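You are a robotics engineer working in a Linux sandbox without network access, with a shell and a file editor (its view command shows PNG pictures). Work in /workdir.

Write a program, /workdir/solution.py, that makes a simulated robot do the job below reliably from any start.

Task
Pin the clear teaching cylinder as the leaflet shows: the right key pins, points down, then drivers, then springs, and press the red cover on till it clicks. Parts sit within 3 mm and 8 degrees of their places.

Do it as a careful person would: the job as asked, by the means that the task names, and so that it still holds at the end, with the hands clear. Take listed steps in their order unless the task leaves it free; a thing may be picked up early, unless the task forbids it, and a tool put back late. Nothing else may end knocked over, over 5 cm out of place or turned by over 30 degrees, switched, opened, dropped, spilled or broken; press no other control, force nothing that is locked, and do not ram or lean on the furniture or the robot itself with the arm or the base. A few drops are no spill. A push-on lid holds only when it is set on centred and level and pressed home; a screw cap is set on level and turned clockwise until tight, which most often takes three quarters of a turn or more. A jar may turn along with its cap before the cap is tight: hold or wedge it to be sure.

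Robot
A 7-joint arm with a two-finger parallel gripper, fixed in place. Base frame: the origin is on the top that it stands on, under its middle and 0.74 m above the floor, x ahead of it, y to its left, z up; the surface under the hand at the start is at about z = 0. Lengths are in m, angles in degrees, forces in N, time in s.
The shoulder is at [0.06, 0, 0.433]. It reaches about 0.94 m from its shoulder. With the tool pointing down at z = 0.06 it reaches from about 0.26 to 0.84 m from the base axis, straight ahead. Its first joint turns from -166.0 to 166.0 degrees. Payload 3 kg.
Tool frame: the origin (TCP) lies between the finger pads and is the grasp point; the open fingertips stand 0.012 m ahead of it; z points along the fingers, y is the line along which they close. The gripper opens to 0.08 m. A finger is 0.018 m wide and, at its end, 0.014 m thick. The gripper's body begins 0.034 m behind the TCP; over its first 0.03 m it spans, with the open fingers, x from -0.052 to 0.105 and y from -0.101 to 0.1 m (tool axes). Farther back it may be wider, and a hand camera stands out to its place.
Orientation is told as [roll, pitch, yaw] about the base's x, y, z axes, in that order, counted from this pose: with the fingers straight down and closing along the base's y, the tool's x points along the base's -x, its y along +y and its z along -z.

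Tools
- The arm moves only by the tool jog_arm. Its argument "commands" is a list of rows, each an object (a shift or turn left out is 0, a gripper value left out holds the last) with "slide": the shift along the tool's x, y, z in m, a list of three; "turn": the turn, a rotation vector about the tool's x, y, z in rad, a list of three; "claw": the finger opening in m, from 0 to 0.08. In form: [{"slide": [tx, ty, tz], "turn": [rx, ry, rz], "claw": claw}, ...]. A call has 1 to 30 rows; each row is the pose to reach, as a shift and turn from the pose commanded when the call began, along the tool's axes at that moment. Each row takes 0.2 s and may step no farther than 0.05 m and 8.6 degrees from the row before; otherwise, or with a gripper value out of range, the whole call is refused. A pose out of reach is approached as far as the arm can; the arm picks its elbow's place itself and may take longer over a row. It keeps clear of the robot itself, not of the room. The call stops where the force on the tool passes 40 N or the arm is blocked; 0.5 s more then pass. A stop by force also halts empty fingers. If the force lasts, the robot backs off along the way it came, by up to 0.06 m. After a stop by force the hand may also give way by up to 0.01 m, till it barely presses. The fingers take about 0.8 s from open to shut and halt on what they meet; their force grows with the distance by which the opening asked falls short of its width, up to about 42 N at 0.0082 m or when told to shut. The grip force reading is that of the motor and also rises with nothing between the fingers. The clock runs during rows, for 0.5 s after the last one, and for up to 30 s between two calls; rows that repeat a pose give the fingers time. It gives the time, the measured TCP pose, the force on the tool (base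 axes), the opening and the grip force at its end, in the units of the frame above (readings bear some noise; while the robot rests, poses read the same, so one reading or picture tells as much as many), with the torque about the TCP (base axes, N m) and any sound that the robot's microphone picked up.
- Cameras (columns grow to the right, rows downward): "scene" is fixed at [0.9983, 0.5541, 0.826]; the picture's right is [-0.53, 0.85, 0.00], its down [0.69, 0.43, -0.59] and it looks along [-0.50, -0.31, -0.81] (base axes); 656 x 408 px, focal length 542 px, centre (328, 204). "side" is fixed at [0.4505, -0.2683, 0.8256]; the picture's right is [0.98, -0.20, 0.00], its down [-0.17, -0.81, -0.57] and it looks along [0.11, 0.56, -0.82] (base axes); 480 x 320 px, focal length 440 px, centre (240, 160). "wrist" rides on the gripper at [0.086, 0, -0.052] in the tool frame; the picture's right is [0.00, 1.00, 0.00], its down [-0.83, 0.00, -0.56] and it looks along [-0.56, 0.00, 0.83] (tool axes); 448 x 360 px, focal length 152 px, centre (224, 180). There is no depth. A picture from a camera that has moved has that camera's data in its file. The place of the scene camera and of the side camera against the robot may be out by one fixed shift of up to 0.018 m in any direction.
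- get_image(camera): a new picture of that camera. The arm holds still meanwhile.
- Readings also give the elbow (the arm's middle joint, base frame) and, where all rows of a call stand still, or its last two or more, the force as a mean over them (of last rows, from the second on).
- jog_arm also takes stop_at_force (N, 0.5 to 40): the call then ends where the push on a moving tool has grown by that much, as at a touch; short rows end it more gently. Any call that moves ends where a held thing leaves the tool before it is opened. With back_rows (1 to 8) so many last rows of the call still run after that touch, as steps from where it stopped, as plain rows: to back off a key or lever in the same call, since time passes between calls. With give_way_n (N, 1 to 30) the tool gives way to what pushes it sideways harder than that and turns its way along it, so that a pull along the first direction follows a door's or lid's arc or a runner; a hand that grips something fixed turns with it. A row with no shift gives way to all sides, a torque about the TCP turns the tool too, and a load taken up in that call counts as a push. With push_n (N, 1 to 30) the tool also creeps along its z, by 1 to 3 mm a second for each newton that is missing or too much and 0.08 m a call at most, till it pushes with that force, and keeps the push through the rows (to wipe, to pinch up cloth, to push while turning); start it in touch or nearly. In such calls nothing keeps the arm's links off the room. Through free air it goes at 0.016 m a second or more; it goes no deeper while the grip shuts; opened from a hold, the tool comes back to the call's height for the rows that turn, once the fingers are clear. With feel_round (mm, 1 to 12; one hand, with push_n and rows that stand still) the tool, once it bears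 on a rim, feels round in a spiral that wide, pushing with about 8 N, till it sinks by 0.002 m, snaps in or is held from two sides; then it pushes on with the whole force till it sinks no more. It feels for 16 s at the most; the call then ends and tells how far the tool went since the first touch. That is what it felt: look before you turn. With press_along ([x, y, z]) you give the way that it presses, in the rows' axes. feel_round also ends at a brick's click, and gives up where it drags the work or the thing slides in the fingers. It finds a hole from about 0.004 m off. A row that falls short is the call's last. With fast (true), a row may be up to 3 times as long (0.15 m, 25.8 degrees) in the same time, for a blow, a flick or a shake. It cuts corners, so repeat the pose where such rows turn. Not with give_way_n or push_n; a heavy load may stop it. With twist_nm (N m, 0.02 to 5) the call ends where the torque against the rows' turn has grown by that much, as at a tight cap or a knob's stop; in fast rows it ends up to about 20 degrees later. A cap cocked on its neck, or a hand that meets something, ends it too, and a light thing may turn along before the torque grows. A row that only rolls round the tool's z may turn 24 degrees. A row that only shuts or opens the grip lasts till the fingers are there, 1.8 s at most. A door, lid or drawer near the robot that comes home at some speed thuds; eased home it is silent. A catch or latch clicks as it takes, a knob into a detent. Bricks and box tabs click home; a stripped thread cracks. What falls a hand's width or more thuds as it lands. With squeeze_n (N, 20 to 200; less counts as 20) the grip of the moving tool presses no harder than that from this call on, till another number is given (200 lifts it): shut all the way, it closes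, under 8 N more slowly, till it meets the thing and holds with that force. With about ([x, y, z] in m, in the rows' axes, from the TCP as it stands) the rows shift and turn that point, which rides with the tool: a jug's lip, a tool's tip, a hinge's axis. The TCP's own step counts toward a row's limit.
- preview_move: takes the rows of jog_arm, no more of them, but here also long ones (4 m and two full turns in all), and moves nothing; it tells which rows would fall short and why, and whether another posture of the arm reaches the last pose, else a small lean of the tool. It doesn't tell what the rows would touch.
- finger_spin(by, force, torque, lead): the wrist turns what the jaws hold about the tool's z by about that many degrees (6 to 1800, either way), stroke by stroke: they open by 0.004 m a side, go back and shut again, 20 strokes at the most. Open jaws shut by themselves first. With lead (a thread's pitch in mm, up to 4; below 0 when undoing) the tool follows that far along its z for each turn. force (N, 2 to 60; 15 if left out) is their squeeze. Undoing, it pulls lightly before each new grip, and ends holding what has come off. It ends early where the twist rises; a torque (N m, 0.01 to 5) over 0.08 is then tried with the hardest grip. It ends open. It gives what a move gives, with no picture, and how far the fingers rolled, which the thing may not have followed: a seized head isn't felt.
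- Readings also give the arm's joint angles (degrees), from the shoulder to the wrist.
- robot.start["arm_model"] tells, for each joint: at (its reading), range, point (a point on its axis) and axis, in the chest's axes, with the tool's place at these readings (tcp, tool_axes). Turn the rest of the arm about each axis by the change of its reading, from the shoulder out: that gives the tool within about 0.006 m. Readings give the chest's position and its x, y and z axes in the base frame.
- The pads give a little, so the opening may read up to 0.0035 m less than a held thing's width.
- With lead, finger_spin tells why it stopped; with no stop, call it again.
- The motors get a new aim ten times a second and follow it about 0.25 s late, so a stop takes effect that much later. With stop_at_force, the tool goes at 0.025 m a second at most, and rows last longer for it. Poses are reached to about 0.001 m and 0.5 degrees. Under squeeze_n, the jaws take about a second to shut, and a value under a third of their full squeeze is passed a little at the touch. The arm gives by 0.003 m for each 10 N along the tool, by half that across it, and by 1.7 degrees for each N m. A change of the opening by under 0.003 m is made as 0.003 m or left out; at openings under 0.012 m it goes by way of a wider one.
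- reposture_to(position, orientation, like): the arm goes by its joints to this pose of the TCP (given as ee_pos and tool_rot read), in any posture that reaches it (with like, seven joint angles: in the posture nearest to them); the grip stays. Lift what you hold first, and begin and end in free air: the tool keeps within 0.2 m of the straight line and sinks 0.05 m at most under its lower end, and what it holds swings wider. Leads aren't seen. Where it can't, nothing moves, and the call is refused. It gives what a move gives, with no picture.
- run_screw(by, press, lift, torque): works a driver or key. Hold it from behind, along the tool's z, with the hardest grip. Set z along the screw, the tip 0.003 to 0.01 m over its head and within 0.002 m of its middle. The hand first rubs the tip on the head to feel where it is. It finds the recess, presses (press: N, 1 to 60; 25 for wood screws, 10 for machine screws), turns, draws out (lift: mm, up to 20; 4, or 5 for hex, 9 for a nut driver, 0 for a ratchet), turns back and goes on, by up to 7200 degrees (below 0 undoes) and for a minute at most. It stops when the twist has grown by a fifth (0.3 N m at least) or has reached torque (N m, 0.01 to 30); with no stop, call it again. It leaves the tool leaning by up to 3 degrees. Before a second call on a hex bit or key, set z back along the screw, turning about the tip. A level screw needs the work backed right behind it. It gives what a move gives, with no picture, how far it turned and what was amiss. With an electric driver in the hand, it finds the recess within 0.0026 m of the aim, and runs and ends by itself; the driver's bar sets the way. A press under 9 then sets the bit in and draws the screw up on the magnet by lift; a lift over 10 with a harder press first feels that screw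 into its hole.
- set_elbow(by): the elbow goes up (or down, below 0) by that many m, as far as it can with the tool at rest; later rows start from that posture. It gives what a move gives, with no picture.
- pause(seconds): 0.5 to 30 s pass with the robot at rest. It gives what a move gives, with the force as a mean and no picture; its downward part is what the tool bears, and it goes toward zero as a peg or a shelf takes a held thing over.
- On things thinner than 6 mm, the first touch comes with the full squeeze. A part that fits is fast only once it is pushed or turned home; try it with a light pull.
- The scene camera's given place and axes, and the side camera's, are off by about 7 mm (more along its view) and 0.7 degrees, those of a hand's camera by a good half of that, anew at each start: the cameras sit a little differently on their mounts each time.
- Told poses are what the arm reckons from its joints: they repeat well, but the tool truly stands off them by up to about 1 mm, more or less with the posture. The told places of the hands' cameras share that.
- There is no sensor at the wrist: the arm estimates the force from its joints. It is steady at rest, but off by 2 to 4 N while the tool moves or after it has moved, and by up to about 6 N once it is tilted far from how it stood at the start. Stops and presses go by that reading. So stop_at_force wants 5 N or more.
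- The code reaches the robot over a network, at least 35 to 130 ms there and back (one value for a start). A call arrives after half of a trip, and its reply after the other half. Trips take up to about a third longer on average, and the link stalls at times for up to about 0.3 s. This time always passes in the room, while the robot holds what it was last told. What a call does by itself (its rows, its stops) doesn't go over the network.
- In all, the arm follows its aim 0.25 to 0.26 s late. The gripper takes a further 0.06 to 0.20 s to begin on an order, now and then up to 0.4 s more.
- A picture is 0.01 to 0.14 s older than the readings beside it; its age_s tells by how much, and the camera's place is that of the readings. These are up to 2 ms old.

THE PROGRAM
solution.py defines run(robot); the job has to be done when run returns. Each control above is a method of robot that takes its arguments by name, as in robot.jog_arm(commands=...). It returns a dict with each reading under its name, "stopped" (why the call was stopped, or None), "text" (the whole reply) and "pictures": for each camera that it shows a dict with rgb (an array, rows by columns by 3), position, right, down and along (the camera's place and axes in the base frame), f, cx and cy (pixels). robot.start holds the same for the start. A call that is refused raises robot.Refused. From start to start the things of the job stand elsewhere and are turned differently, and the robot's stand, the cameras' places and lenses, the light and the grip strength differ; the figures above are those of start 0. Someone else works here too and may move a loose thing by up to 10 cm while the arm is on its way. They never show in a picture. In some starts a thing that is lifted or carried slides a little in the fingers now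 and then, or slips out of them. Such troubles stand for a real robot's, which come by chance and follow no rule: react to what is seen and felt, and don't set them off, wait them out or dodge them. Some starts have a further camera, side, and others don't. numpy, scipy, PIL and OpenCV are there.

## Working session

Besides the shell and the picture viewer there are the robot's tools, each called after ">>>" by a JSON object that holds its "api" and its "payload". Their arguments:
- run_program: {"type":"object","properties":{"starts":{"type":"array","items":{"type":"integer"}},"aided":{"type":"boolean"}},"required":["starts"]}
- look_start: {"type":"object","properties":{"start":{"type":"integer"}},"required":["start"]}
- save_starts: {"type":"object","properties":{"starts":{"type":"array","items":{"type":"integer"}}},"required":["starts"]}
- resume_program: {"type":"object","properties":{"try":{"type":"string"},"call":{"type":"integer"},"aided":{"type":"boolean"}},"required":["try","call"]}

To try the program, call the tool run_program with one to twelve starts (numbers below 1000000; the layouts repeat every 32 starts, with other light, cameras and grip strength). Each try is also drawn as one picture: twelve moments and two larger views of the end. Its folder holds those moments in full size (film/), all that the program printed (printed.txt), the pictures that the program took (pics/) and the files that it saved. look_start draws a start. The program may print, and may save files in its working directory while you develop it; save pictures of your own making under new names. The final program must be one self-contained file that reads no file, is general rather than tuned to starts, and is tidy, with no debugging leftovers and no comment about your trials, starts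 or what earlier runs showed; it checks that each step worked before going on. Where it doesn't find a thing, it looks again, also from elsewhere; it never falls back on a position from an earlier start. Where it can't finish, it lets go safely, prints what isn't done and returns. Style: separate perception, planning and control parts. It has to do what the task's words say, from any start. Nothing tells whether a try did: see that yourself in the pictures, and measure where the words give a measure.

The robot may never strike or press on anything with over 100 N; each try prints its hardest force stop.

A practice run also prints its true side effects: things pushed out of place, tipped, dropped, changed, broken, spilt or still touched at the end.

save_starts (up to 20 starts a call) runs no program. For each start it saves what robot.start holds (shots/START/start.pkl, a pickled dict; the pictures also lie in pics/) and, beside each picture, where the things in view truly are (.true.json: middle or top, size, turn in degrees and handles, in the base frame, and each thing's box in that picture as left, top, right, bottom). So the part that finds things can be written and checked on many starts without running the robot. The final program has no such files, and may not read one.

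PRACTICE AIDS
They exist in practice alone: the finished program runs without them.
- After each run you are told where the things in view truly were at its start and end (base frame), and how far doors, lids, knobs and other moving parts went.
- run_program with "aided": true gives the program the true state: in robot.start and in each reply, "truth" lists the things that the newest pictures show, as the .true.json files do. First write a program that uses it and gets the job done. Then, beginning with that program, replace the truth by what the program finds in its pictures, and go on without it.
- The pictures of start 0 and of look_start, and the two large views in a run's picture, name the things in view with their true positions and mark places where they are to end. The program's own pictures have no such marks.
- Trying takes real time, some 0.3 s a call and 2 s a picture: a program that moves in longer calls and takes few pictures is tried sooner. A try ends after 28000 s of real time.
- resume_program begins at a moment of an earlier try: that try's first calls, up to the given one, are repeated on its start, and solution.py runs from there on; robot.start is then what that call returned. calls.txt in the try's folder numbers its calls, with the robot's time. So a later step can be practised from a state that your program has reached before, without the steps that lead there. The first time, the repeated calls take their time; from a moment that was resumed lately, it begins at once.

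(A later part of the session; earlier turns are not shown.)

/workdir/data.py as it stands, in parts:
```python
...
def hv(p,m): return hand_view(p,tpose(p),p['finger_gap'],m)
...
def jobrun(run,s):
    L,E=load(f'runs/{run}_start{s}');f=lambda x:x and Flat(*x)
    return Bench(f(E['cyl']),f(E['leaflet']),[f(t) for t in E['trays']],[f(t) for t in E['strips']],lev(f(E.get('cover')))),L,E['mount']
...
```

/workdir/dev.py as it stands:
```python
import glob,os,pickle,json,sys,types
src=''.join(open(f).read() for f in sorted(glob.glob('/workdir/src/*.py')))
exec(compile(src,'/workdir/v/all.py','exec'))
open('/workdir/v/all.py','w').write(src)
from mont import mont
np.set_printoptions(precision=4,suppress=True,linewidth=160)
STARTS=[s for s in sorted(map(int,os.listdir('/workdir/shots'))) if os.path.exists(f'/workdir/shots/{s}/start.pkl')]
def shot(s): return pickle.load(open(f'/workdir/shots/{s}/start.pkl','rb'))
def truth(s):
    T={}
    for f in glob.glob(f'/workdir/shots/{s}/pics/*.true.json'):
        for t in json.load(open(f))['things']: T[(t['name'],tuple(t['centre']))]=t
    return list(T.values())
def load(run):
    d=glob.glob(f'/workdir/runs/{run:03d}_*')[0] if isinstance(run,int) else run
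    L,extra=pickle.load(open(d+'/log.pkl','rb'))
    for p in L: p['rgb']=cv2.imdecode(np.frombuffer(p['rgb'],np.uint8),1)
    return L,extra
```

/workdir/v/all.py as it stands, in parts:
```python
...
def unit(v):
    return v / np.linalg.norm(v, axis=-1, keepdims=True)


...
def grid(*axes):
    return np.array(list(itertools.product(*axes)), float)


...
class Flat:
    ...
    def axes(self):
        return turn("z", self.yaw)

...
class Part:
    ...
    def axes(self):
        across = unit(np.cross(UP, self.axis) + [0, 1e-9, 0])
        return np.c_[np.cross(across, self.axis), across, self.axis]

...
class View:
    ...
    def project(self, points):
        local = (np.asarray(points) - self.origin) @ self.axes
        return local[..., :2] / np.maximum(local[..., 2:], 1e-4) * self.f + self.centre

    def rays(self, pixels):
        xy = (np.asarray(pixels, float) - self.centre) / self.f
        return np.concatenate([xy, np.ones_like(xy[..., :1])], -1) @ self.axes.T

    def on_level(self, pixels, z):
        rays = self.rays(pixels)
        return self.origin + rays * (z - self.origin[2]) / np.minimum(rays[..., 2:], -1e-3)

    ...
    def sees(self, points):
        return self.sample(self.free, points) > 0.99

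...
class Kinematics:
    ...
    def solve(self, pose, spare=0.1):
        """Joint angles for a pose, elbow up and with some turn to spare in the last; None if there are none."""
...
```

View /workdir/v/ph.png

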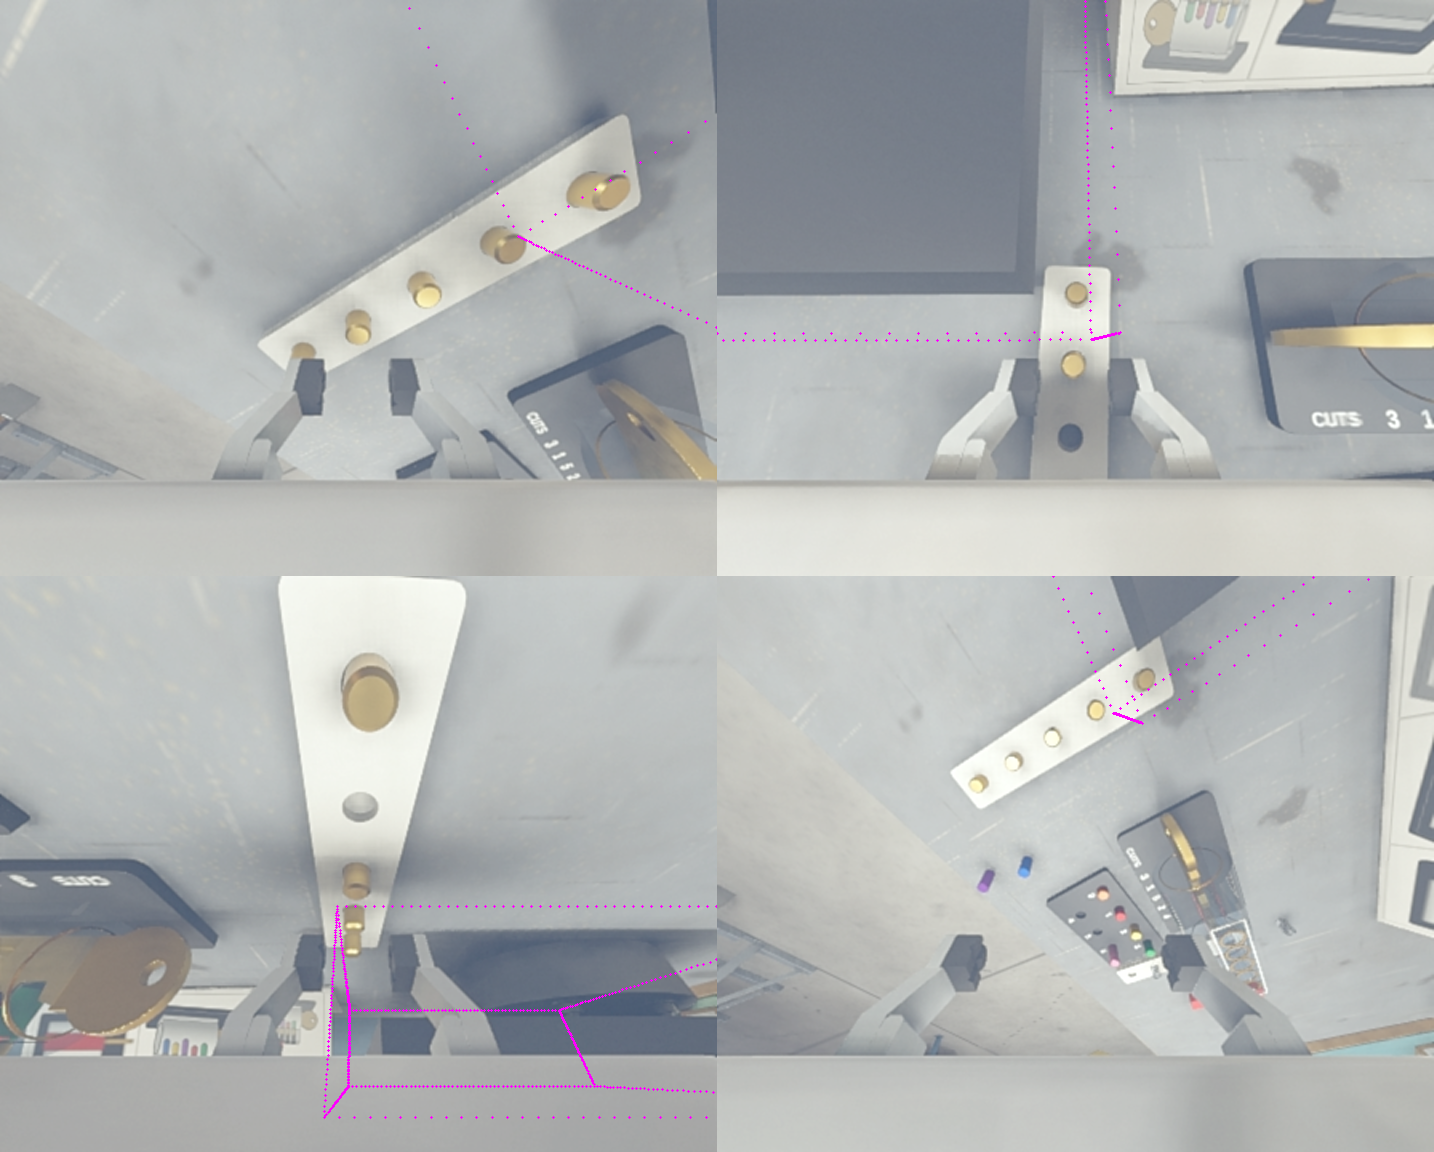

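```bash
cd /workdir && cat > t73.py <<'EOF'
from data import *
def tri(obs):
    A=np.zeros((3,3));b=np.zeros(3)
    for v,px in obs:
        d=unit(v.rays(np.array(px)));M=np.eye(3)-np.outer(d,d);A+=M;b+=M@v.origin
    return np.linalg.solve(A,b)
B,L,m=jobrun('019',11)
W=[p for p in L if p['cam']=='wrist'];V=[hv(p,m) for p in W]
for px in ((198.8,183.1),(188,170)):
    for z in (.08,.09,.1): print(px,z,V[46].on_level(np.array(px),z),V[9].on_level(np.array([262.5,45]),z))
c=np.array([.14,.21,.09]);ims=[]
for run,s in (('019',11),('019',13),('017',5)):
    B,L,m=jobrun(run,s);V=[hv(p,m) for p in L if p['cam']=='wrist']
    idx=[i for i,v in enumerate(V) if v.sees(c)[0]];idx.sort(key=lambda i:np.linalg.norm(V[i].origin-c));pick=[]
    for i in idx:
        if all(np.linalg.norm(V[i].origin-V[j].origin)>.06 for j in pick): pick.append(i)
    for i in pick[:6 if s==11 else 3]:
        v=V[i];k=4;im=cv2.resize(np.clip(255*(v.rgb/255)**.6,0,255).astype(np.uint8),None,fx=k,fy=k,interpolation=cv2.INTER_CUBIC)
        box=grid((-.2,.14),(-.14,.21),(.088,.1))
        for a,b in itertools.combinations(box,2):
            if (a!=b).sum()==1:
                P=a+np.linspace(0,1,60)[:,None]*(b-a);P=P[(P-v.origin)@v.axes[:,2]>.03]
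                for x,y in (v.project(P)+.5)*k:
                    if abs(x)<3000 and abs(y)<3000: cv2.circle(im,(int(x),int(y)),1,(255,0,255),-1)
        x,y=(v.project(c)*k).astype(int);h=160;im=cv2.copyMakeBorder(im,h,h,h,h,cv2.BORDER_CONSTANT);ims.append(im[y:y+2*h,x:x+2*h]);print(s,i,v.origin.round(3))
while len(ims)%4: ims.append(ims[0]*0)
cv2.imwrite('v/ph.png',np.concatenate([np.concatenate(ims[i:i+4],1) for i in range(0,len(ims),4)])[...,::-1])
EOF
python3 t73.py
```

```text
(198.8, 183.1) 0.08 [0.149  0.2191 0.08  ] [0.1486 0.2152 0.08  ]
(198.8, 183.1) 0.09 [0.151  0.2208 0.09  ] [0.151  0.2152 0.09  ]
(198.8, 183.1) 0.1 [0.1531 0.2224 0.1   ] [0.1533 0.2153 0.1   ]
(188, 170) 0.08 [0.1407 0.2122 0.08  ] [0.1486 0.2152 0.08  ]
(188, 170) 0.09 [0.1437 0.2146 0.09  ] [0.151  0.2152 0.09  ]
(188, 170) 0.1 [0.1467 0.2171 0.1   ] [0.1533 0.2153 0.1   ]
11 46 [0.168 0.234 0.17 ]
11 37 [0.223 0.226 0.219]
11 94 [0.155 0.298 0.259]
11 85 [0.284 0.164 0.258]
11 62 [0.096 0.364 0.259]
11 101 [0.112 0.209 0.359]
13 66 [0.144 0.291 0.205]
13 67 [0.158 0.387 0.067]
13 38 [0.242 0.216 0.245]
5 54 [0.255 0.155 0.253]
5 16 [0.516 0.291 0.223]
5 4 [0.547 0.448 0.254]
```

View /workdir/v/ph.png

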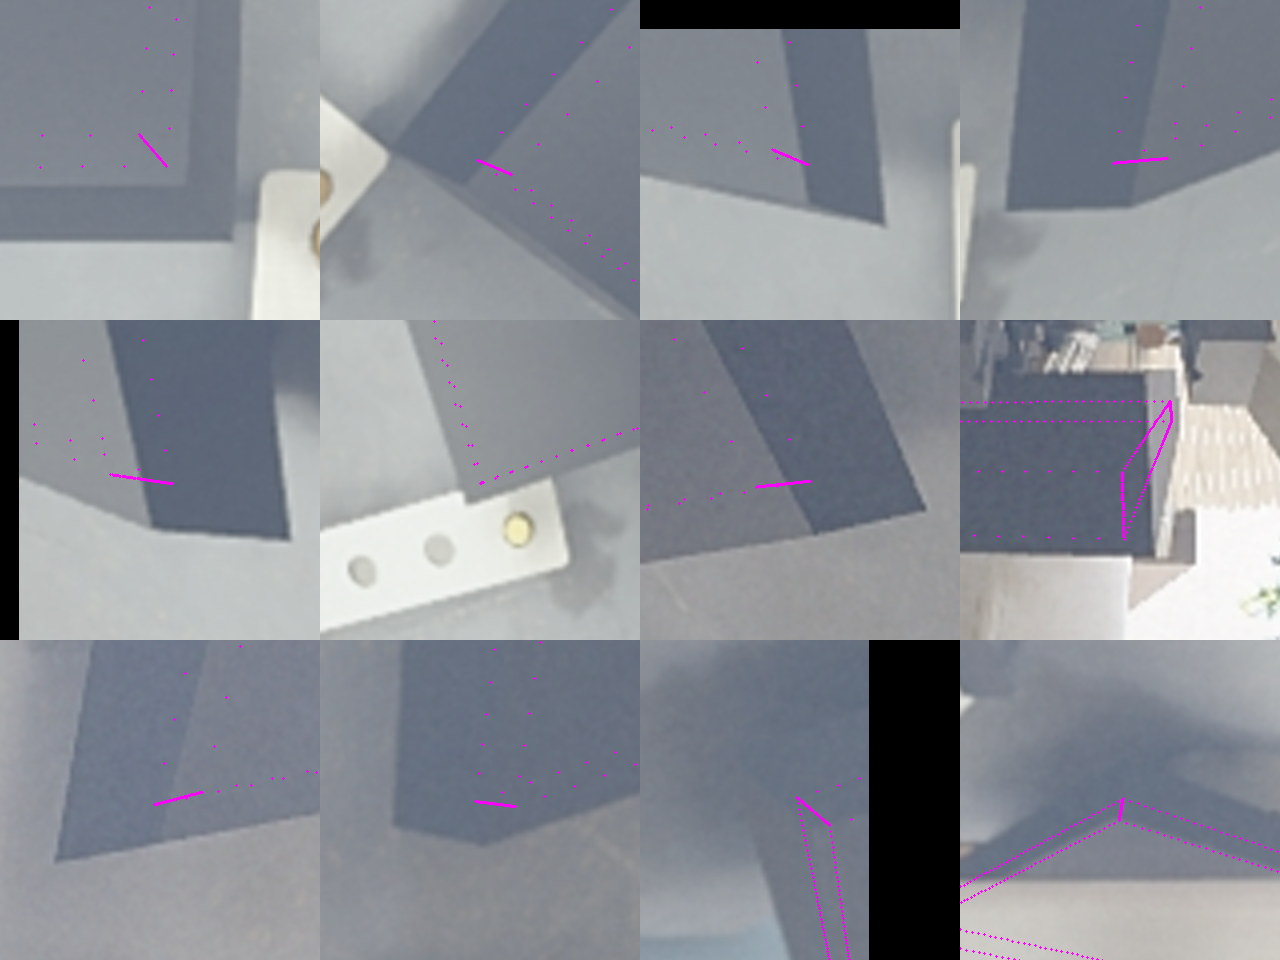

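```bash
cd /workdir && wc -l src/* && cat src/a_head* src/m_plan*
```

```text
  244 src/a_head.py
  267 src/b_view.py
  117 src/c_cyl.py
   93 src/d_fix.py
   37 src/e_cover.py
  210 src/f_parts.py
  193 src/m_plan.py
  280 src/n_plan.py
   80 src/p_arm.py
  452 src/q_job.py
 1973 total
"""Pin a clear teaching cylinder: key pins, drivers, springs, then the cover.

The file has four parts: the shapes of the things, perception, planning and
control.  Lengths are in metres, angles in radians unless a name says otherwise.
"""
import itertools
import re
from dataclasses import dataclass, field, replace
from functools import cached_property

import cv2
import numpy as np
from scipy import ndimage
from scipy.optimize import least_squares, minimize
from scipy.spatial.transform import Rotation

# =============================================================================
# Shapes of the things
# =============================================================================

# The cylinder's frame: x runs from the key's bow along the row of chambers.
TOP_Z = 0.128                        # the face with the chambers' mouths
SHEAR_Z = 0.081                      # where the right key pins end
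PITCH = 0.021
OUTLINE = np.array([0.1225, 0.025])  # the white line round that face
RING_RADIUS = 0.0093                 # the brass ring round each mouth
PLATE_SIZE, PLATE_X = np.array([0.194, 0.109]), -0.012
BOW_CENTRE, BOW_RADIUS = np.array([-0.099, 0.0, 0.049]), 0.033
BARREL_CENTRE, BARREL_LENGTH, BARREL_RADIUS = np.array([0.0, 0.0, 0.050]), 0.134, 0.039
BOARD_Z = 0.010                      # height of the plate, the tray and the strips

TRAY_SIZE = np.array([0.180, 0.102])
STRIP_SIZE = np.array([0.211, 0.044])
SOCKET_Z = 0.004                     # floor of the sockets in the tray and the strips
COVER_SIZE = np.array([0.131, 0.033, 0.016])
COVER_CORNERS = np.array(list(itertools.product((-1, 1), repeat=3))) * COVER_SIZE / 2
COVER_SEAT_Z = 0.129                 # its middle, once it is down over the cylinder's top
LEAFLET_SIZE, LEAFLET_LEAN = np.array([0.420, 0.297]), np.radians(30)

RADIUS = 0.007                       # of all pins and springs
POINT_LENGTH, POINT_RADIUS, BEVEL = 0.0042, 0.0028, 0.0013
LENGTH = {"orange": 0.019, "red": 0.022, "yellow": 0.025, "green": 0.028, "blue": 0.031,
          "purple": 0.034, "pink": 0.037, "driver": 0.022, "spring": 0.024}
KEY_PINS = ("green", "red", "purple", "yellow", "blue")  # the leaflet's order, from the bow

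HUE = {"red": -3, "orange": 22, "driver": 40, "yellow": 50, "green": 146,  # degrees
       "blue": -141, "purple": -86, "pink": -25}

UP = np.array([0.0, 0.0, 1.0])


def unit(v):
    return v / np.linalg.norm(v, axis=-1, keepdims=True)


def turn(axis, angle):
    """Rotation matrix about a named axis."""
    return Rotation.from_euler(axis, angle).as_matrix()


def heading(yaw):
    return np.array([np.cos(yaw), np.sin(yaw), 0.0])


def wrap(angle, period=2 * np.pi):
    return (angle + period / 2) % period - period / 2


def grid(*axes):
    return np.array(list(itertools.product(*axes)), float)


CIRCLE = np.array([heading(angle) for angle in np.radians(np.arange(0, 360, 15))])


@dataclass
class Flat:
    """The place of a thing that rests level."""
    x: float
    y: float
    yaw: float

    @property
    def axes(self):
        return turn("z", self.yaw)

    def at(self, local):
        """Base frame places of points given in the thing's frame."""
        return np.asarray(local, float) @ self.axes.T + [self.x, self.y, 0.0]

    def local(self, points):
        return (np.asarray(points, float) - [self.x, self.y, 0.0]) @ self.axes

    def covers(self, point, size):
        return bool((np.abs(self.local(point)[:2]) < size[:2] / 2).all())

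    def reversed(self):
        return Flat(self.x, self.y, wrap(self.yaw + np.pi))


@dataclass
class Solid:
    """The place of a thing that may lean: its middle and its axes."""
    centre: np.ndarray
    axes: np.ndarray

    def at(self, local):
        return np.asarray(local) @ self.axes.T + self.centre

    def changed(self, change):
        """Shifted along and turned about its own axes."""
        return Solid(self.at(change[:3]), self.axes @ Rotation.from_rotvec(change[3:6]).as_matrix())

    def moved(self, shift):
        return Solid(self.centre + shift, self.axes)

    @property
    def flat(self):
        return Flat(*self.centre[:2], np.arctan2(self.axes[1, 0], self.axes[0, 0]))


@dataclass(eq=False)
class Part:
    """A pin or a spring.  Its axis runs from the end that goes in first to the other."""
    kind: str
    centre: np.ndarray
    axis: np.ndarray = field(default_factory=UP.copy)
    score: float = 0.0  # how well it fits the pictures
    yellowness: float = 0.0
    is_doubtful: bool = False  # which end is its point could not be seen

    @property
    def length(self):
        return LENGTH[self.kind]

    @property
    def stands(self):
        return self.axis[2] > 0.99

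    @property
    def lies(self):
        return abs(self.axis[2]) < 0.1

    @property
    def leans(self):
        return not self.stands and not self.lies

    @property
    def half_height(self):
        return self.length / 2 * abs(self.axis[2]) + RADIUS * np.hypot(*self.axis[:2])

    @property
    def foot(self):
        return self.centre - self.axis * self.length / 2

    @property
    def head(self):
        return self.centre + self.axis * self.length / 2

    @property
    def axes(self):
        across = unit(np.cross(UP, self.axis) + [0, 1e-9, 0])
        return np.c_[np.cross(across, self.axis), across, self.axis]

    @property
    def solid(self):
        return Solid(self.centre, self.axes)

    def corners(self, sunk=0.0):
        """Points in its own frame that span the part, but for what is sunk in a socket."""
        half, bevel = self.length / 2, 0.0008 if self.kind == "spring" else BEVEL
        rings = [(RADIUS - bevel, half), (RADIUS, half - bevel)]
        if sunk or self.kind in ("driver", "spring"):
            rings += [(RADIUS, max(sunk, bevel) - half), (RADIUS - bevel, sunk - half)]
        else:
            rings += [(RADIUS, POINT_LENGTH - half), (POINT_RADIUS, -half)]
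        return np.concatenate([radius * CIRCLE + z * UP for radius, z in rings])

    def covers(self, point):
        """Whether a point lies so near, seen from above, that no other part can be there."""
        along = np.clip((point - self.centre) @ self.axis, -self.length / 2, self.length / 2)
        return np.linalg.norm((self.centre + along * self.axis - point)[:2]) < 1.6 * RADIUS

    def moved(self, shift):
        return replace(self, centre=self.centre + shift)

    def swung(self, about_vertical, upward=0.0):
        tipped = self.axes @ turn("y", -upward)[:, 2]
        return replace(self, axis=turn("z", about_vertical) @ tipped)

    def reversed(self):
        return replace(self, axis=-self.axis)


def chamber(index, z=TOP_Z):
    """A point on a chamber's axis, in the cylinder's frame."""
    return np.array([(index - 2) * PITCH, 0.0, z])


def seated(kind, index, cylinder):
    """A part where it belongs, in a chamber."""
    head = SHEAR_Z + {"driver": LENGTH["driver"], "spring": LENGTH["driver"] + LENGTH["spring"]}.get(kind, 0.0)
    return Part(kind, cylinder.at(chamber(index, head - LENGTH[kind] / 2)))


def is_down(cover, cylinder):
    """Whether the cover has slipped over the cylinder's top on all sides."""
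    rim = cylinder.local(cover.at(COVER_CORNERS[::2]))
    return np.abs(rim[:, :2].mean(0)).max() < 0.007 and TOP_Z - 0.012 < rim[:, 2].max() < TOP_Z - 0.002


@dataclass
class Bench:
    """What is known of the things on the table."""
    cylinder: Flat
    leaflet: Flat = None
    trays: list = field(default_factory=list)
    strips: list = field(default_factory=list)
    cover: Solid = None
    parts: list = field(default_factory=list)
    guesses: list = field(default_factory=list)  # what else looks a bit like a spring

    def forget(self, part):
        (self.parts if part in self.parts else self.guesses).remove(part)

    @property
    def dark_boards(self):
        """(place, size) of the cylinder's plate and the tray."""
        plate = Flat(*self.cylinder.at([PLATE_X, 0, 0])[:2], self.cylinder.yaw)
        return [(plate, PLATE_SIZE)] + [(tray, TRAY_SIZE) for tray in self.trays]

    @property
    def boards(self):
        return self.dark_boards + [(strip, STRIP_SIZE) for strip in self.strips]

    def resting(self, part):
        """The part at the height that it has on the table, on a board or in a socket."""
        floor = 0.0
        for index, (place, size) in enumerate(self.boards):
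            if place.covers(part.centre, size):
                floor = SOCKET_Z if index and not part.lies else BOARD_Z
        return part.moved((floor + part.half_height - part.centre[2]) * UP)


# =============================================================================
# Planning
# =============================================================================

FINGERS_DOWN = np.diag([-1.0, 1.0, -1.0])
FINGER_REACH, FINGER_HALF_WIDTH, FINGER_THICKNESS = 0.012, 0.009, 0.014
CAMERA_PLACE = np.array([0.086, 0.0, -0.052])
CAMERA_AXES = turn("zy", np.radians([90, -34.2]))
FOREARM = np.array([(0, -0.02, 0.064), (0, 0.03, 0.064), (0, 0.08, 0.064),  # balls: back from the wrist, aside, radius
                    (0.07, 0.08, 0.06), (0.14, 0.06, 0.06), (0.21, 0.02, 0.07), (0.28, 0, 0.07), (0.36, 0, 0.11)])
STAND_SIZE = np.array([0.39, 0.41, 0.11])  # the plate that the arm is bolted to
TRAVEL_Z = 0.18                            # a held part clears the cylinder with the TCP this high
APPROACH = 0.035                           # from so far above a grasp the camera takes its last look
HANDY = 0.9                                # a grasp of the cover that costs less is near its middle and upright


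@dataclass
class Pose:
    """A pose of the tool.  Pitch above zero raises the camera's side; yaw is not wrapped."""
    p: np.ndarray
    yaw: float
    pitch: float = 0.0
    roll: float = 0.0

    @property
    def axes(self):
        return turn("xyz", [self.roll, self.pitch, self.yaw]) @ FINGERS_DOWN

    def at(self, local):
        return np.asarray(local) @ self.axes.T + self.p

    def local(self, points):
        return (np.asarray(points) - self.p) @ self.axes

    def moved(self, shift):
        return replace(self, p=self.p + shift)

    def at_height(self, z):
        return replace(self, p=np.array([self.p[0], self.p[1], z]))

    def placing(self, local, point):
        """The pose with these axes that has a point of the tool at a given place."""
        return replace(self, p=point - self.axes @ local)

    def gripping(self, part, gap):
        """A part in the tool's frame, once the fingers have shut on its sides or on its ends."""
        across = np.array([0.0, 1.0, 0.0]) if gap > 2.6 * RADIUS else np.array([1.0, 0.0, 1.0])
        axis = unit((part.axis @ self.axes + 1e-9) * across)
        return replace(part, centre=self.local(part.centre) * [1, 0, 1], axis=axis)

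    def carrying(self, solid):
        """Where a solid that is given in the tool's frame is."""
        return Solid(self.at(solid.centre), self.axes @ solid.axes)

    def relative(self, solid):
        return Solid(self.local(solid.centre), self.axes.T @ solid.axes)

    def towards(self, other, step, angle_step):
        """Evenly spaced poses from here (left out) to another pose."""
        start, end = (np.r_[q.p, q.yaw, q.pitch, q.roll] for q in (self, other))
        way = end - start
        count = int(max(np.linalg.norm(way[:3]) / step, np.linalg.norm(way[3:]) / angle_step)) + 1
        return [Pose(x[:3], *x[3:]) for x in start + way * np.arange(1, count + 1)[:, None] / count]


class Kinematics:
    """The arm's joints, from the model that the robot gives."""

    def __init__(self, start):
        model, chest = start["arm_model"], np.array(start["chest axes"]).T
        origin = np.array(start["chest position"])
        self.zero, self.limits = np.radians(model["at"]), np.radians(model["range"])
        self.points = np.array(model["point"]) @ chest.T + origin
        self.axes = unit(np.array(model["axis"]) @ chest.T)
        self.tcp, self.tool = chest @ model["tcp"] + origin, chest @ np.array(model["tool_axes"]).T

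    def bearing(self, point):
        """The direction of a point, seen from the first joint."""
        return np.arctan2(point[1] - self.points[0, 1], point[0] - self.points[0, 0])

    def unwound(self, pose):
        """The same pose, with its yaw counted so that the last joint lies within its range."""
        middle = self.bearing(pose.p) - self.limits[6].mean()
        return replace(pose, yaw=middle + wrap(pose.yaw - middle))

    def forward(self, joints):
        turns = Rotation.from_rotvec(self.axes * (joints - self.zero)[:, None]).as_matrix()
        rotation, shift, points, axes = np.eye(3), np.zeros(3), [], []
        for point, axis, step in zip(self.points, self.axes, turns):
            points.append(rotation @ point + shift)
            axes.append(rotation @ axis)
            shift, rotation = shift + rotation @ (point - step @ point), rotation @ step
        return rotation @ self.tcp + shift, rotation @ self.tool, np.array(points), np.array(axes)

    def too_far(self, pose):
        """Whether the wrist can't get to a pose even with the arm stretched."""
        shoulder, elbow, wrist = self.points[[1, 3, 5]]
        near, far = (wrist - self.tcp) @ self.tool, pose.local(shoulder)
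        needed = np.hypot(np.hypot(*far[:2]) - np.hypot(*near[:2]), far[2] - near[2])
        return needed > np.linalg.norm(elbow - shoulder) + np.linalg.norm(wrist - elbow)

    def solve(self, pose, spare=0.1):
        """Joint angles for a pose, elbow up and with some turn to spare in the last; None if there are none."""
        if self.too_far(pose):
            return None
        bearing, goal = self.bearing(pose.p), pose.axes
        joints = np.array([bearing, 0.7, 0.0, 2.0, 0.0, 0.5, bearing - pose.yaw])
        low, high = self.limits[:, 0] + 0.05, self.limits[:, 1] - 0.05
        low[3], low[6], high[6] = np.radians(36), low[6] + spare, high[6] - spare
        for _ in range(40):
            joints = np.clip(joints, low, high)
            tcp, tool, points, axes = self.forward(joints)
            error = np.r_[pose.p - tcp, 0.3 * Rotation.from_matrix(goal @ tool.T).as_rotvec()]
            if np.linalg.norm(error) < 3e-4:
                return joints
            jacobian = np.r_[np.cross(axes, tcp - points).T, 0.3 * axes.T] * [1, 1, 0.4, 1, 1, 1, 1]
            step = jacobian.T @ np.linalg.solve(jacobian @ jacobian.T + 1e-4 * np.eye(6), error)
            joints = joints + step * [1, 1, 0.4, 1, 1, 1, 1] * min(1.0, 0.4 / np.abs(step).max())
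        return None

    def swivel(self, joints):
        """How far the elbow has swung from its highest place."""
        shoulder, elbow, wrist = self.forward(joints)[2][[1, 3, 5]]
        line = unit(wrist - shoulder)
        out = unit(np.cross(line, np.cross(elbow - shoulder, line)))
        return np.arcsin(out @ unit(np.cross(UP, line)))

    def links(self, joints):
        """Balls (centres, radii) that hold the wrist and the forearm."""
        _, _, points, axes = self.forward(joints)
        return points[4] + FOREARM[:, :2] @ [-axes[4], axes[5]], FOREARM[:, 2]


def box_surface(low, high, spacing):
    """Points on the faces of a box."""
    counts = np.ceil((np.array(high) - low) / spacing).astype(int) + 1
    cells = np.indices(counts).reshape(3, -1).T
    cells = cells[((cells == 0) | (cells == counts - 1)).any(1)]
    return low + cells / (counts - 1) * (np.array(high) - low)


HAND_BODY = np.concatenate([box_surface(*box) for box in (
    ((-0.020, -0.102, -0.050), (0.020, 0.102, -0.034), 0.010),  # palm
    ((-0.032, -0.104, -0.125), (0.032, 0.104, -0.050), 0.018),
    ((-0.053, -0.017, -0.083), (-0.025, 0.017, -0.045), 0.010),  # block on its back
    ((0.070, -0.015, -0.084), (0.106, 0.015, -0.047), 0.010),   # camera
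    ((0.030, -0.010, -0.095), (0.070, 0.010, -0.065), 0.015),
    ((-0.075, -0.075, -0.150), (0.050, 0.050, -0.105), 0.025),  # wrist
    ((-0.050, -0.050, -0.270), (0.050, 0.050, -0.150), 0.025))])
FINGER = np.concatenate([
    box_surface((-FINGER_HALF_WIDTH, 0, -0.009), (FINGER_HALF_WIDTH, FINGER_THICKNESS, FINGER_REACH), 0.004),
    box_surface((-0.010, 0.010, -0.019), (0.010, 0.021, -0.009), 0.006),
    box_surface((-0.011, 0.012, -0.034), (0.011, 0.027, -0.019), 0.008)])


def finger_points(gap):
    finger = FINGER + [0, gap / 2, 0]
    return np.r_[finger, finger * [1, -1, 1]]


class Obstacles:
    """Boxes, and round bars along a box's x axis, that the arm has to keep off."""

    def __init__(self):
        self.centres, self.axes, self.halves = np.zeros((0, 3)), np.zeros((0, 3, 3)), np.zeros((0, 3))
        self.is_round = np.zeros(0, bool)

    def add(self, centre, axes, size, is_round=False):
        self.centres, self.axes = np.r_[self.centres, [centre]], np.r_[self.axes, [axes]]
        self.halves, self.is_round = np.r_[self.halves, [np.array(size) / 2]], np.r_[self.is_round, is_round]

    def add_bar(self, centre, axes, length, radius):
        self.add(centre, axes, [length, 2 * radius, 2 * radius], is_round=True)

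    def add_block(self, place, size, height):
        self.add(place.at([0, 0, height / 2]), place.axes, [size[0], size[1], height])

    def distances(self, points, which=slice(None)):
        """For each point, how far off the nearest obstacle is (below zero inside one)."""
        local, bars = np.abs((points - self.centres[which, None]) @ self.axes[which]), self.is_round[which]
        local[bars, :, 1], local[bars, :, 2] = np.hypot(local[bars, :, 1], local[bars, :, 2]), 0.0
        local -= self.halves[which, None]
        distance = np.linalg.norm(np.maximum(local, 0), axis=2) + np.minimum(local.max(2), 0)
        return distance.min(0, initial=1.0)

    def clearance(self, points, enough=0.025):
        """The least distance of the points from the obstacles, if it is under `enough`."""
        low, high = points.min(0), points.max(0)
        extents = (np.abs(self.axes) @ self.halves[..., None])[..., 0]
        near = (np.abs(self.centres - (low + high) / 2) < extents + (high - low) / 2 + enough).all(1)
        return min(self.distances(points, near).min(), enough)
```

```bash
cd /workdir && cat src/n_plan*
```

```text
def obstacles_on(bench, without=None):
    """All that the arm may meet, but for the one thing that it goes for."""
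    boxes, cylinder = Obstacles(), bench.cylinder
    boxes.add([0.5, 0, -0.1], np.eye(3), [4, 4, 0.2])
    boxes.add_block(Flat(-0.03, 0.04, 0.0), STAND_SIZE, STAND_SIZE[2])
    boxes.add_block(cylinder, OUTLINE + 0.002, TOP_Z)
    boxes.add_bar(cylinder.at(BARREL_CENTRE), cylinder.axes, BARREL_LENGTH, BARREL_RADIUS)
    boxes.add_bar(cylinder.at(BOW_CENTRE), turn("z", cylinder.yaw + np.pi / 2), 0.010, BOW_RADIUS + 0.001)
    for place, size in bench.boards:
        boxes.add_block(place, size, BOARD_Z)
    back = cylinder.local(leaflet_corners(bench.leaflet))[:, 1].max() + 0.03 if bench.leaflet else 0.38
    boxes.add(cylinder.at([0, back + 0.5, 0]), cylinder.axes, [4, 1, 4])  # the wall behind the leaflet
    if bench.leaflet:
        axes = bench.leaflet.axes @ turn("x", -LEAFLET_LEAN)
        middle = leaflet_corners(bench.leaflet).mean(0) + 0.06 * axes[:, 1]
        boxes.add(middle, axes, [LEAFLET_SIZE[0] + 0.01, 0.124, LEAFLET_SIZE[1] + 0.01])
    if bench.cover and bench.cover is not without:
        boxes.add(bench.cover.centre, bench.cover.axes, COVER_SIZE + [0.002, 0.002, 0])
    for part in bench.parts:
        if part is not without:
            boxes.add_bar(part.centre, part.axes[:, ::-1], part.length, RADIUS)
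    return boxes


def tips_below(pitch):
    """How far the fingers' lowest corner lies under the TCP."""
    return FINGER_REACH * np.cos(pitch) + FINGER_HALF_WIDTH * abs(np.sin(pitch))


def lowest_corner(pose):
    return np.array([-np.sign(pose.pitch) * FINGER_HALF_WIDTH, 0.0, FINGER_REACH])


@dataclass
class Option:
    """A pose to work in, with the fingers' opening on the way there."""
    pose: Pose
    gap: float
    cost: float
    part: Part = None
    is_pinch: bool = False  # good for moving the part, not for putting it in

    def following(self, part):
        """The same grasp for the part as it is seen now, a little off the place planned for."""
        before, after = (np.arctan2(p.axis[1], p.axis[0]) for p in (self.part, part))
        swing = wrap(after - before, np.pi) if part.lies else 0.0
        place = part.centre + turn("z", swing) @ (self.pose.p - self.part.centre)
        return replace(self, pose=replace(self.pose, p=place, yaw=self.pose.yaw + swing), part=part)


class Planner:
    """Chooses poses and ways that the arm can reach without touching anything."""

    def __init__(self, kinematics, bench, without=None):
        self.kinematics, self.bench = kinematics, bench
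        self.obstacles = obstacles_on(bench, without)

    def body_room(self, pose):
        return self.obstacles.clearance(pose.at(HAND_BODY))

    def finger_room(self, pose, gap):
        return self.obstacles.clearance(pose.at(finger_points(gap)))

    def reaches(self, pose, spare=0.1):
        joints = self.kinematics.solve(pose, spare)
        if joints is None:
            return False
        centres, radii = self.kinematics.links(joints)
        return bool((self.obstacles.distances(centres) > radii).all())

    def is_free(self, pose):
        return self.body_room(pose) > 0.015 and self.finger_room(pose, 0.08) > 0.02 and self.reaches(pose)

    def in_sight(self, pose, part):
        """Whether nothing stands between the camera and a part, just before it is taken."""
        camera = pose.moved(APPROACH * UP).at(CAMERA_PLACE)
        ray = part.centre + np.linspace(0.15, 1, 12)[:, None] * (camera - part.centre)
        return self.obstacles.distances(ray).min() > 0.006

    def viewpoint(self, point, yaw, height):
        """A free pose with the camera straight above a point, near a yaw and a height; or None."""
        choices = sorted(itertools.product((0, 0.03, 0.06, 0.10), np.radians(np.arange(-150, 181, 30))),
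                         key=lambda choice: 15 * choice[0] + abs(choice[1]))
        poses = (self.kinematics.unwound(Pose(UP, yaw + swing).placing(CAMERA_PLACE, point).at_height(height + rise))
                 for rise, swing in choices)
        return next((pose for pose in poses if self.is_free(pose)), None)

    def cheapest(self, options, count=1):
        """The best of the options that are in reach from above, with tight room counted in."""
        rated = []
        for option in sorted(options, key=lambda o: o.cost):
            if len(rated) >= count and option.cost > rated[count - 1].cost:
                break
            pose = option.pose
            fingers = self.finger_room(pose, option.gap)
            if fingers < 0.0008 or self.body_room(pose) < 0.002:
                continue
            way_up = pose.towards(pose.at_height(max(TRAVEL_Z, pose.p[2])), 0.03, 1.0)
            body = min(self.body_room(above) for above in [pose] + way_up)
            if body > 0.002 and self.reaches(pose) and self.reaches(way_up[-1]):
                tightness = 4 * max(0.0, 1 - body / 0.018) ** 2 + 3 * max(0.0, 1 - fingers / 0.0028) ** 2
                blind = 0.0 if option.part is None or self.in_sight(pose, option.part) else 2.0
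                rated = sorted(rated + [replace(option, cost=option.cost + tightness + blind)], key=lambda o: o.cost)
        return rated[:count]

    def option(self, pose, gap, cost, part=None):
        """A pose as an option, dearer where the last joint is far from the middle of its range."""
        pose = self.kinematics.unwound(pose)
        wound = (self.kinematics.bearing(pose.p) - pose.yaw + 0.5) / np.pi
        return Option(pose, gap, cost + 0.2 * wound ** 2, part)

    def best(self, options):
        return next(iter(self.cheapest(options)), None)

    def standing_grasps(self, part):
        """Ways to take an upright part by its upper end."""
        lowest = max(part.head[2] - 0.014, part.foot[2] + 0.0095)
        options = []
        for yaw, pitch, gap, rise in itertools.product(
                np.radians(np.arange(0, 360, 7.5)), np.radians([0, -7, 7, -15, 15, -25, 25, 35]),
                (0.028, 0.021), (0.0, 0.004)):
            pose = Pose(part.centre, yaw, pitch).placing([0, 0, 0.004], part.centre)
            options.append(self.option(pose.at_height(lowest + rise + tips_below(pitch)), gap,
                                       2.5 * abs(pitch) + 100 * (0.028 - gap) + 100 * rise, part))
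        return options

    def lying_grasps(self, part):
        """Ways to take a lying part at a slant, so that a quarter turn of the hand stands it up."""
        ends = [part] if part.kind in KEY_PINS else [part, part.reversed()]
        options = []
        for end, pitch, gap, stick_out in itertools.product(
                ends, np.radians([45, 37, 30, 22, -15, -22, -28]), (0.028, 0.021), (0.007, 0.005)):
            toward_head = np.arctan2(end.axis[1], end.axis[0])
            upright = pitch - np.sign(pitch) * np.pi / 2
            stick_out += (end.length - LENGTH["driver"]) / 2
            point = end.foot + (tips_below(upright) + stick_out) * end.axis
            height = part.centre[2] - RADIUS + 0.002 + tips_below(pitch)
            pose = Pose(point, toward_head + (0.0 if pitch > 0 else np.pi), pitch).at_height(height)
            options.append(self.option(pose, gap, abs(upright) + 100 * (0.028 - gap) - 50 * stick_out, end))
        return options

    def grasp(self, part, index):
        """The best way to take a part from which it can go into a chamber; None if there is none."""
        options = self.cheapest(self.standing_grasps(part), 3) if part.stands else self.cheapest(self.lying_grasps(part), 12)
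        for option in options:
            mouth = self.over_chamber(index, option.pose.gripping(option.part, 2 * RADIUS), option.pose)
            if mouth and self.route(option.pose, mouth):
                return option
        return None

    def pinch(self, part):
        """The best way to get hold of a part at all, from any side; None if there is none."""
        options, top = [], part.centre[2] + part.half_height
        point = part.centre + (part.length / 2 - RADIUS) * part.axis[2] * part.axis
        for yaw, pitch in itertools.product(np.radians(np.arange(0, 360, 7.5)),
                                            np.radians([0, -8, 8, -16, 16, -24, 24, -33, 33, 39, 43, 47, 52])):
            pose = Pose(UP, np.arctan2(part.axis[1], part.axis[0]) + yaw, pitch)
            pose = pose.placing([-FINGER_HALF_WIDTH * np.sin(2 * pitch), 0, FINGER_REACH], point)
            skew = np.arcsin(min(abs(part.axis @ pose.axes[:, 1]), 1.0))  # it turns square as the fingers shut
            width = 2 * RADIUS * np.cos(skew) + part.length * np.sin(skew)
            for offset, play, depth in itertools.product((0, -0.005, 0.005), (0.016, 0.010, 0.005), (0.012, 0.010, 0.008)):
                cost = abs(pitch) + 2 * np.sin(2 * skew) + 40 * width + 150 * abs(offset) - 100 * play - 400 * depth
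                shifted = pose.moved(offset * heading(pose.yaw)).at_height(top - depth + tips_below(pitch))
                options.append(self.option(shifted, width + play, cost, part))
        best = self.best(options)
        return best and replace(best, is_pinch=True)

    def lay_down(self, held, near):
        """The pose that lays a held part down in the open, and the part as it will lie; or None."""
        pitch = min(np.radians(np.arange(-30, 51, 5)),
                    key=lambda pitch: abs(Pose(UP, 0.0, pitch).axes[2] @ held.axis) + 0.3 * abs(pitch))
        points = np.r_[held.solid.at(held.corners()), finger_points(0.05)]
        spots = self.bench.cylinder.at(grid(np.arange(-0.3, 0.31, 0.03), np.arange(-0.18, 0.07, 0.03), [0.04]))
        room = np.min([self.obstacles.distances(spots + side) for side in 0.035 * CIRCLE[::3]], 0)
        spots = spots[np.argsort(0.02 * np.linalg.norm(spots - near.p, axis=1) - room)]
        cost, plan = np.inf, None
        for spot, swing in itertools.product(spots[:20], np.radians([0, -45, 45, -90, 90, -135, 135, 180])):
            pose = self.kinematics.unwound(Pose(UP, near.yaw + swing, pitch).placing(held.centre, spot))
            pose = pose.moved((0.0005 - pose.at(points)[:, 2].min()) * UP)
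            if self.body_room(pose) > 0.003 and self.reaches(pose) and self.route(near, pose):
                axis = unit(pose.axes @ held.axis * [1, 1, 0])
                part = replace(held, centre=np.r_[spot[:2], RADIUS], axis=axis, is_doubtful=False)
                grasp = self.grasp(part, 2)
                if (grasp.cost if grasp else 99) < cost:
                    cost, plan = grasp.cost if grasp else 99, (pose, part)
                if cost < 0.8:
                    break
        return plan

    def cover_grasp(self, cover):
        """How to take the cover by its long sides; None if there is no way."""
        options = []
        for side, along, pitch, gap in itertools.product(
                (0, np.pi), (0, -0.012, 0.012, -0.035, 0.035), np.radians([0, -10, 10, -20, 20, 30]), (0.048, 0.040)):
            point = cover.at([along, 0, 0])
            pose = Pose(UP, cover.flat.yaw + side, pitch).placing([0, 0, 0.008], point)
            cost = 40 * abs(along) + 2 * abs(pitch) + 3 * pitch ** 2 + 40 * (0.048 - gap)
            options.append(self.option(pose.at_height(point[2] - 0.004 + tips_below(pitch)), gap, cost))
        return self.best(options)

    def cover_touches(self, cover):
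        """Poses with a corner of the shut fingers on the cover's top."""
        outward, options = self.kinematics.bearing(cover.centre), []
        middle = cover.at([0, 0, COVER_SIZE[2] / 2]) - 0.008 * heading(outward)
        for swing, along, lean, way in itertools.product(
                np.radians([0, -25, 25, -50, 50]), (0, -0.02, 0.02), np.radians([10, 16, 20, 24, 28, 35]), (-1, 1)):
            pose = Pose(UP, outward + swing + np.pi * (way > 0), way * lean)
            options.append(self.option(pose.placing(lowest_corner(pose), middle + along * cover.axes[:, 0]),
                                       0.0, 30 * abs(along) + abs(swing) + lean))
        return [option.pose for option in self.cheapest(options, 6)]

    def cover_drag(self, cover, grasp):
        """The first and the last pose of a stroke after which the cover has a better grasp; or None."""
        if grasp and grasp.cost < HANDY:
            return None
        to_beat = grasp.cost - 0.3 if grasp else np.inf
        outward, touches = self.kinematics.bearing(cover.centre), self.cover_touches(cover)
        top = cover.at(box_surface([-1, -1, 0] * COVER_SIZE / 2, COVER_SIZE / 2, 0.006))
        stroke = None
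        for length, swing in itertools.product((0.045, 0.07, 0.025), np.radians([0, -30, 30, -60, 60, -90, 90])):
            shift = -length * heading(outward + swing)
            if any(self.obstacles.clearance(top + share * shift) < 0.005 for share in (0.4, 0.8, 1.2)):
                continue
            for touch, share in itertools.product(touches, (0.1, 0.5, 1.0)):
                corner = lowest_corner(touch)
                end = replace(touch, pitch=share * touch.pitch).placing(corner, touch.at(corner) + shift)
                if all(self.body_room(pose) > 0.004 and self.reaches(pose) for pose in touch.towards(end, 0.025, 1.0)):
                    after = self.cover_grasp(cover.moved(0.8 * shift))
                    cost = after.cost if after else 20 - length * np.cos(swing)
                    if cost < to_beat:
                        to_beat, stroke = cost, (touch, end)
                    break
            if to_beat < HANDY and stroke:
                break
        return stroke

    def over_top(self, held, near):
        """The pose that has the held cover (in the tool's frame) seated on the cylinder; or None."""
        cylinder, poses = self.bench.cylinder, []
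        for side in (0, np.pi):
            roll, pitch, yaw = Rotation.from_matrix(
                turn("z", cylinder.yaw + side) @ held.axes.T @ FINGERS_DOWN).as_euler("xyz")
            pose = Pose(UP, yaw, pitch, roll).placing(held.centre, cylinder.at([0, 0, COVER_SEAT_Z]))
            poses.append(self.kinematics.unwound(pose))
        return min(filter(self.reaches, poses), key=lambda pose: abs(pose.yaw - near.yaw), default=None)

    def fingertips_at(self, point):
        """The upright pose with the fingertips at a point, closing across the row of chambers."""
        poses = (Pose(point + FINGER_REACH * UP, self.bench.cylinder.yaw + side) for side in (0, np.pi))
        return min((self.option(pose, 0.0, 0.0) for pose in poses), key=lambda option: option.cost).pose

    def over_chamber(self, index, held, near):
        """The pose that stands a held part (in the tool's frame) upright on a chamber's mouth."""
        cylinder, options = self.bench.cylinder, []
        pitch = np.arctan2(held.axis[0], -held.axis[2])
        for side, swing in itertools.product((-1, 1), np.radians([0, -20, 20, -40, 40, -60, 60])):
            pose = Pose(UP, cylinder.yaw + side * np.pi / 2 + swing, pitch)
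            option = self.option(pose.placing(held.foot, cylinder.at(chamber(index))), 0.024, abs(swing))
            options.append(replace(option, cost=option.cost + 0.1 * abs(option.pose.yaw - near.yaw)))
        best = self.best(options)
        return best and best.pose

    def route(self, start, goal, load=finger_points(0.03)):
        """Poses to pass in free air, from above one pose to above another; None if no way is found."""
        start, goal = (pose.at_height(max(TRAVEL_Z, pose.p[2])) for pose in (start, goal))
        halfway = Pose((start.p + goal.p) / 2, (start.yaw + goal.yaw) / 2, (start.pitch + goal.pitch) / 2)
        detours = [[], [halfway.moved(0.05 * heading(self.kinematics.bearing(halfway.p)))]]
        for height in (0.23, 0.30):
            up, down = start.at_height(max(height, start.p[2])), goal.at_height(max(height, goal.p[2]))
            central = replace(halfway, p=self.bench.cylinder.at([0, -0.04, height]))
            detours += [[up, down], [central], [replace(start, p=central.p), replace(goal, p=central.p)]]
        for detour in detours:
            stops = [start] + detour + [goal]
            way = [pose for a, b in zip(stops, stops[1:]) for pose in a.towards(b, 0.03, np.radians(15))]
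            if all(self.obstacles.clearance(pose.at(np.r_[HAND_BODY, load])) > 0.008 and self.reaches(pose, -0.1)
                   for pose in way[:-1]):
                return stops
        return None
```

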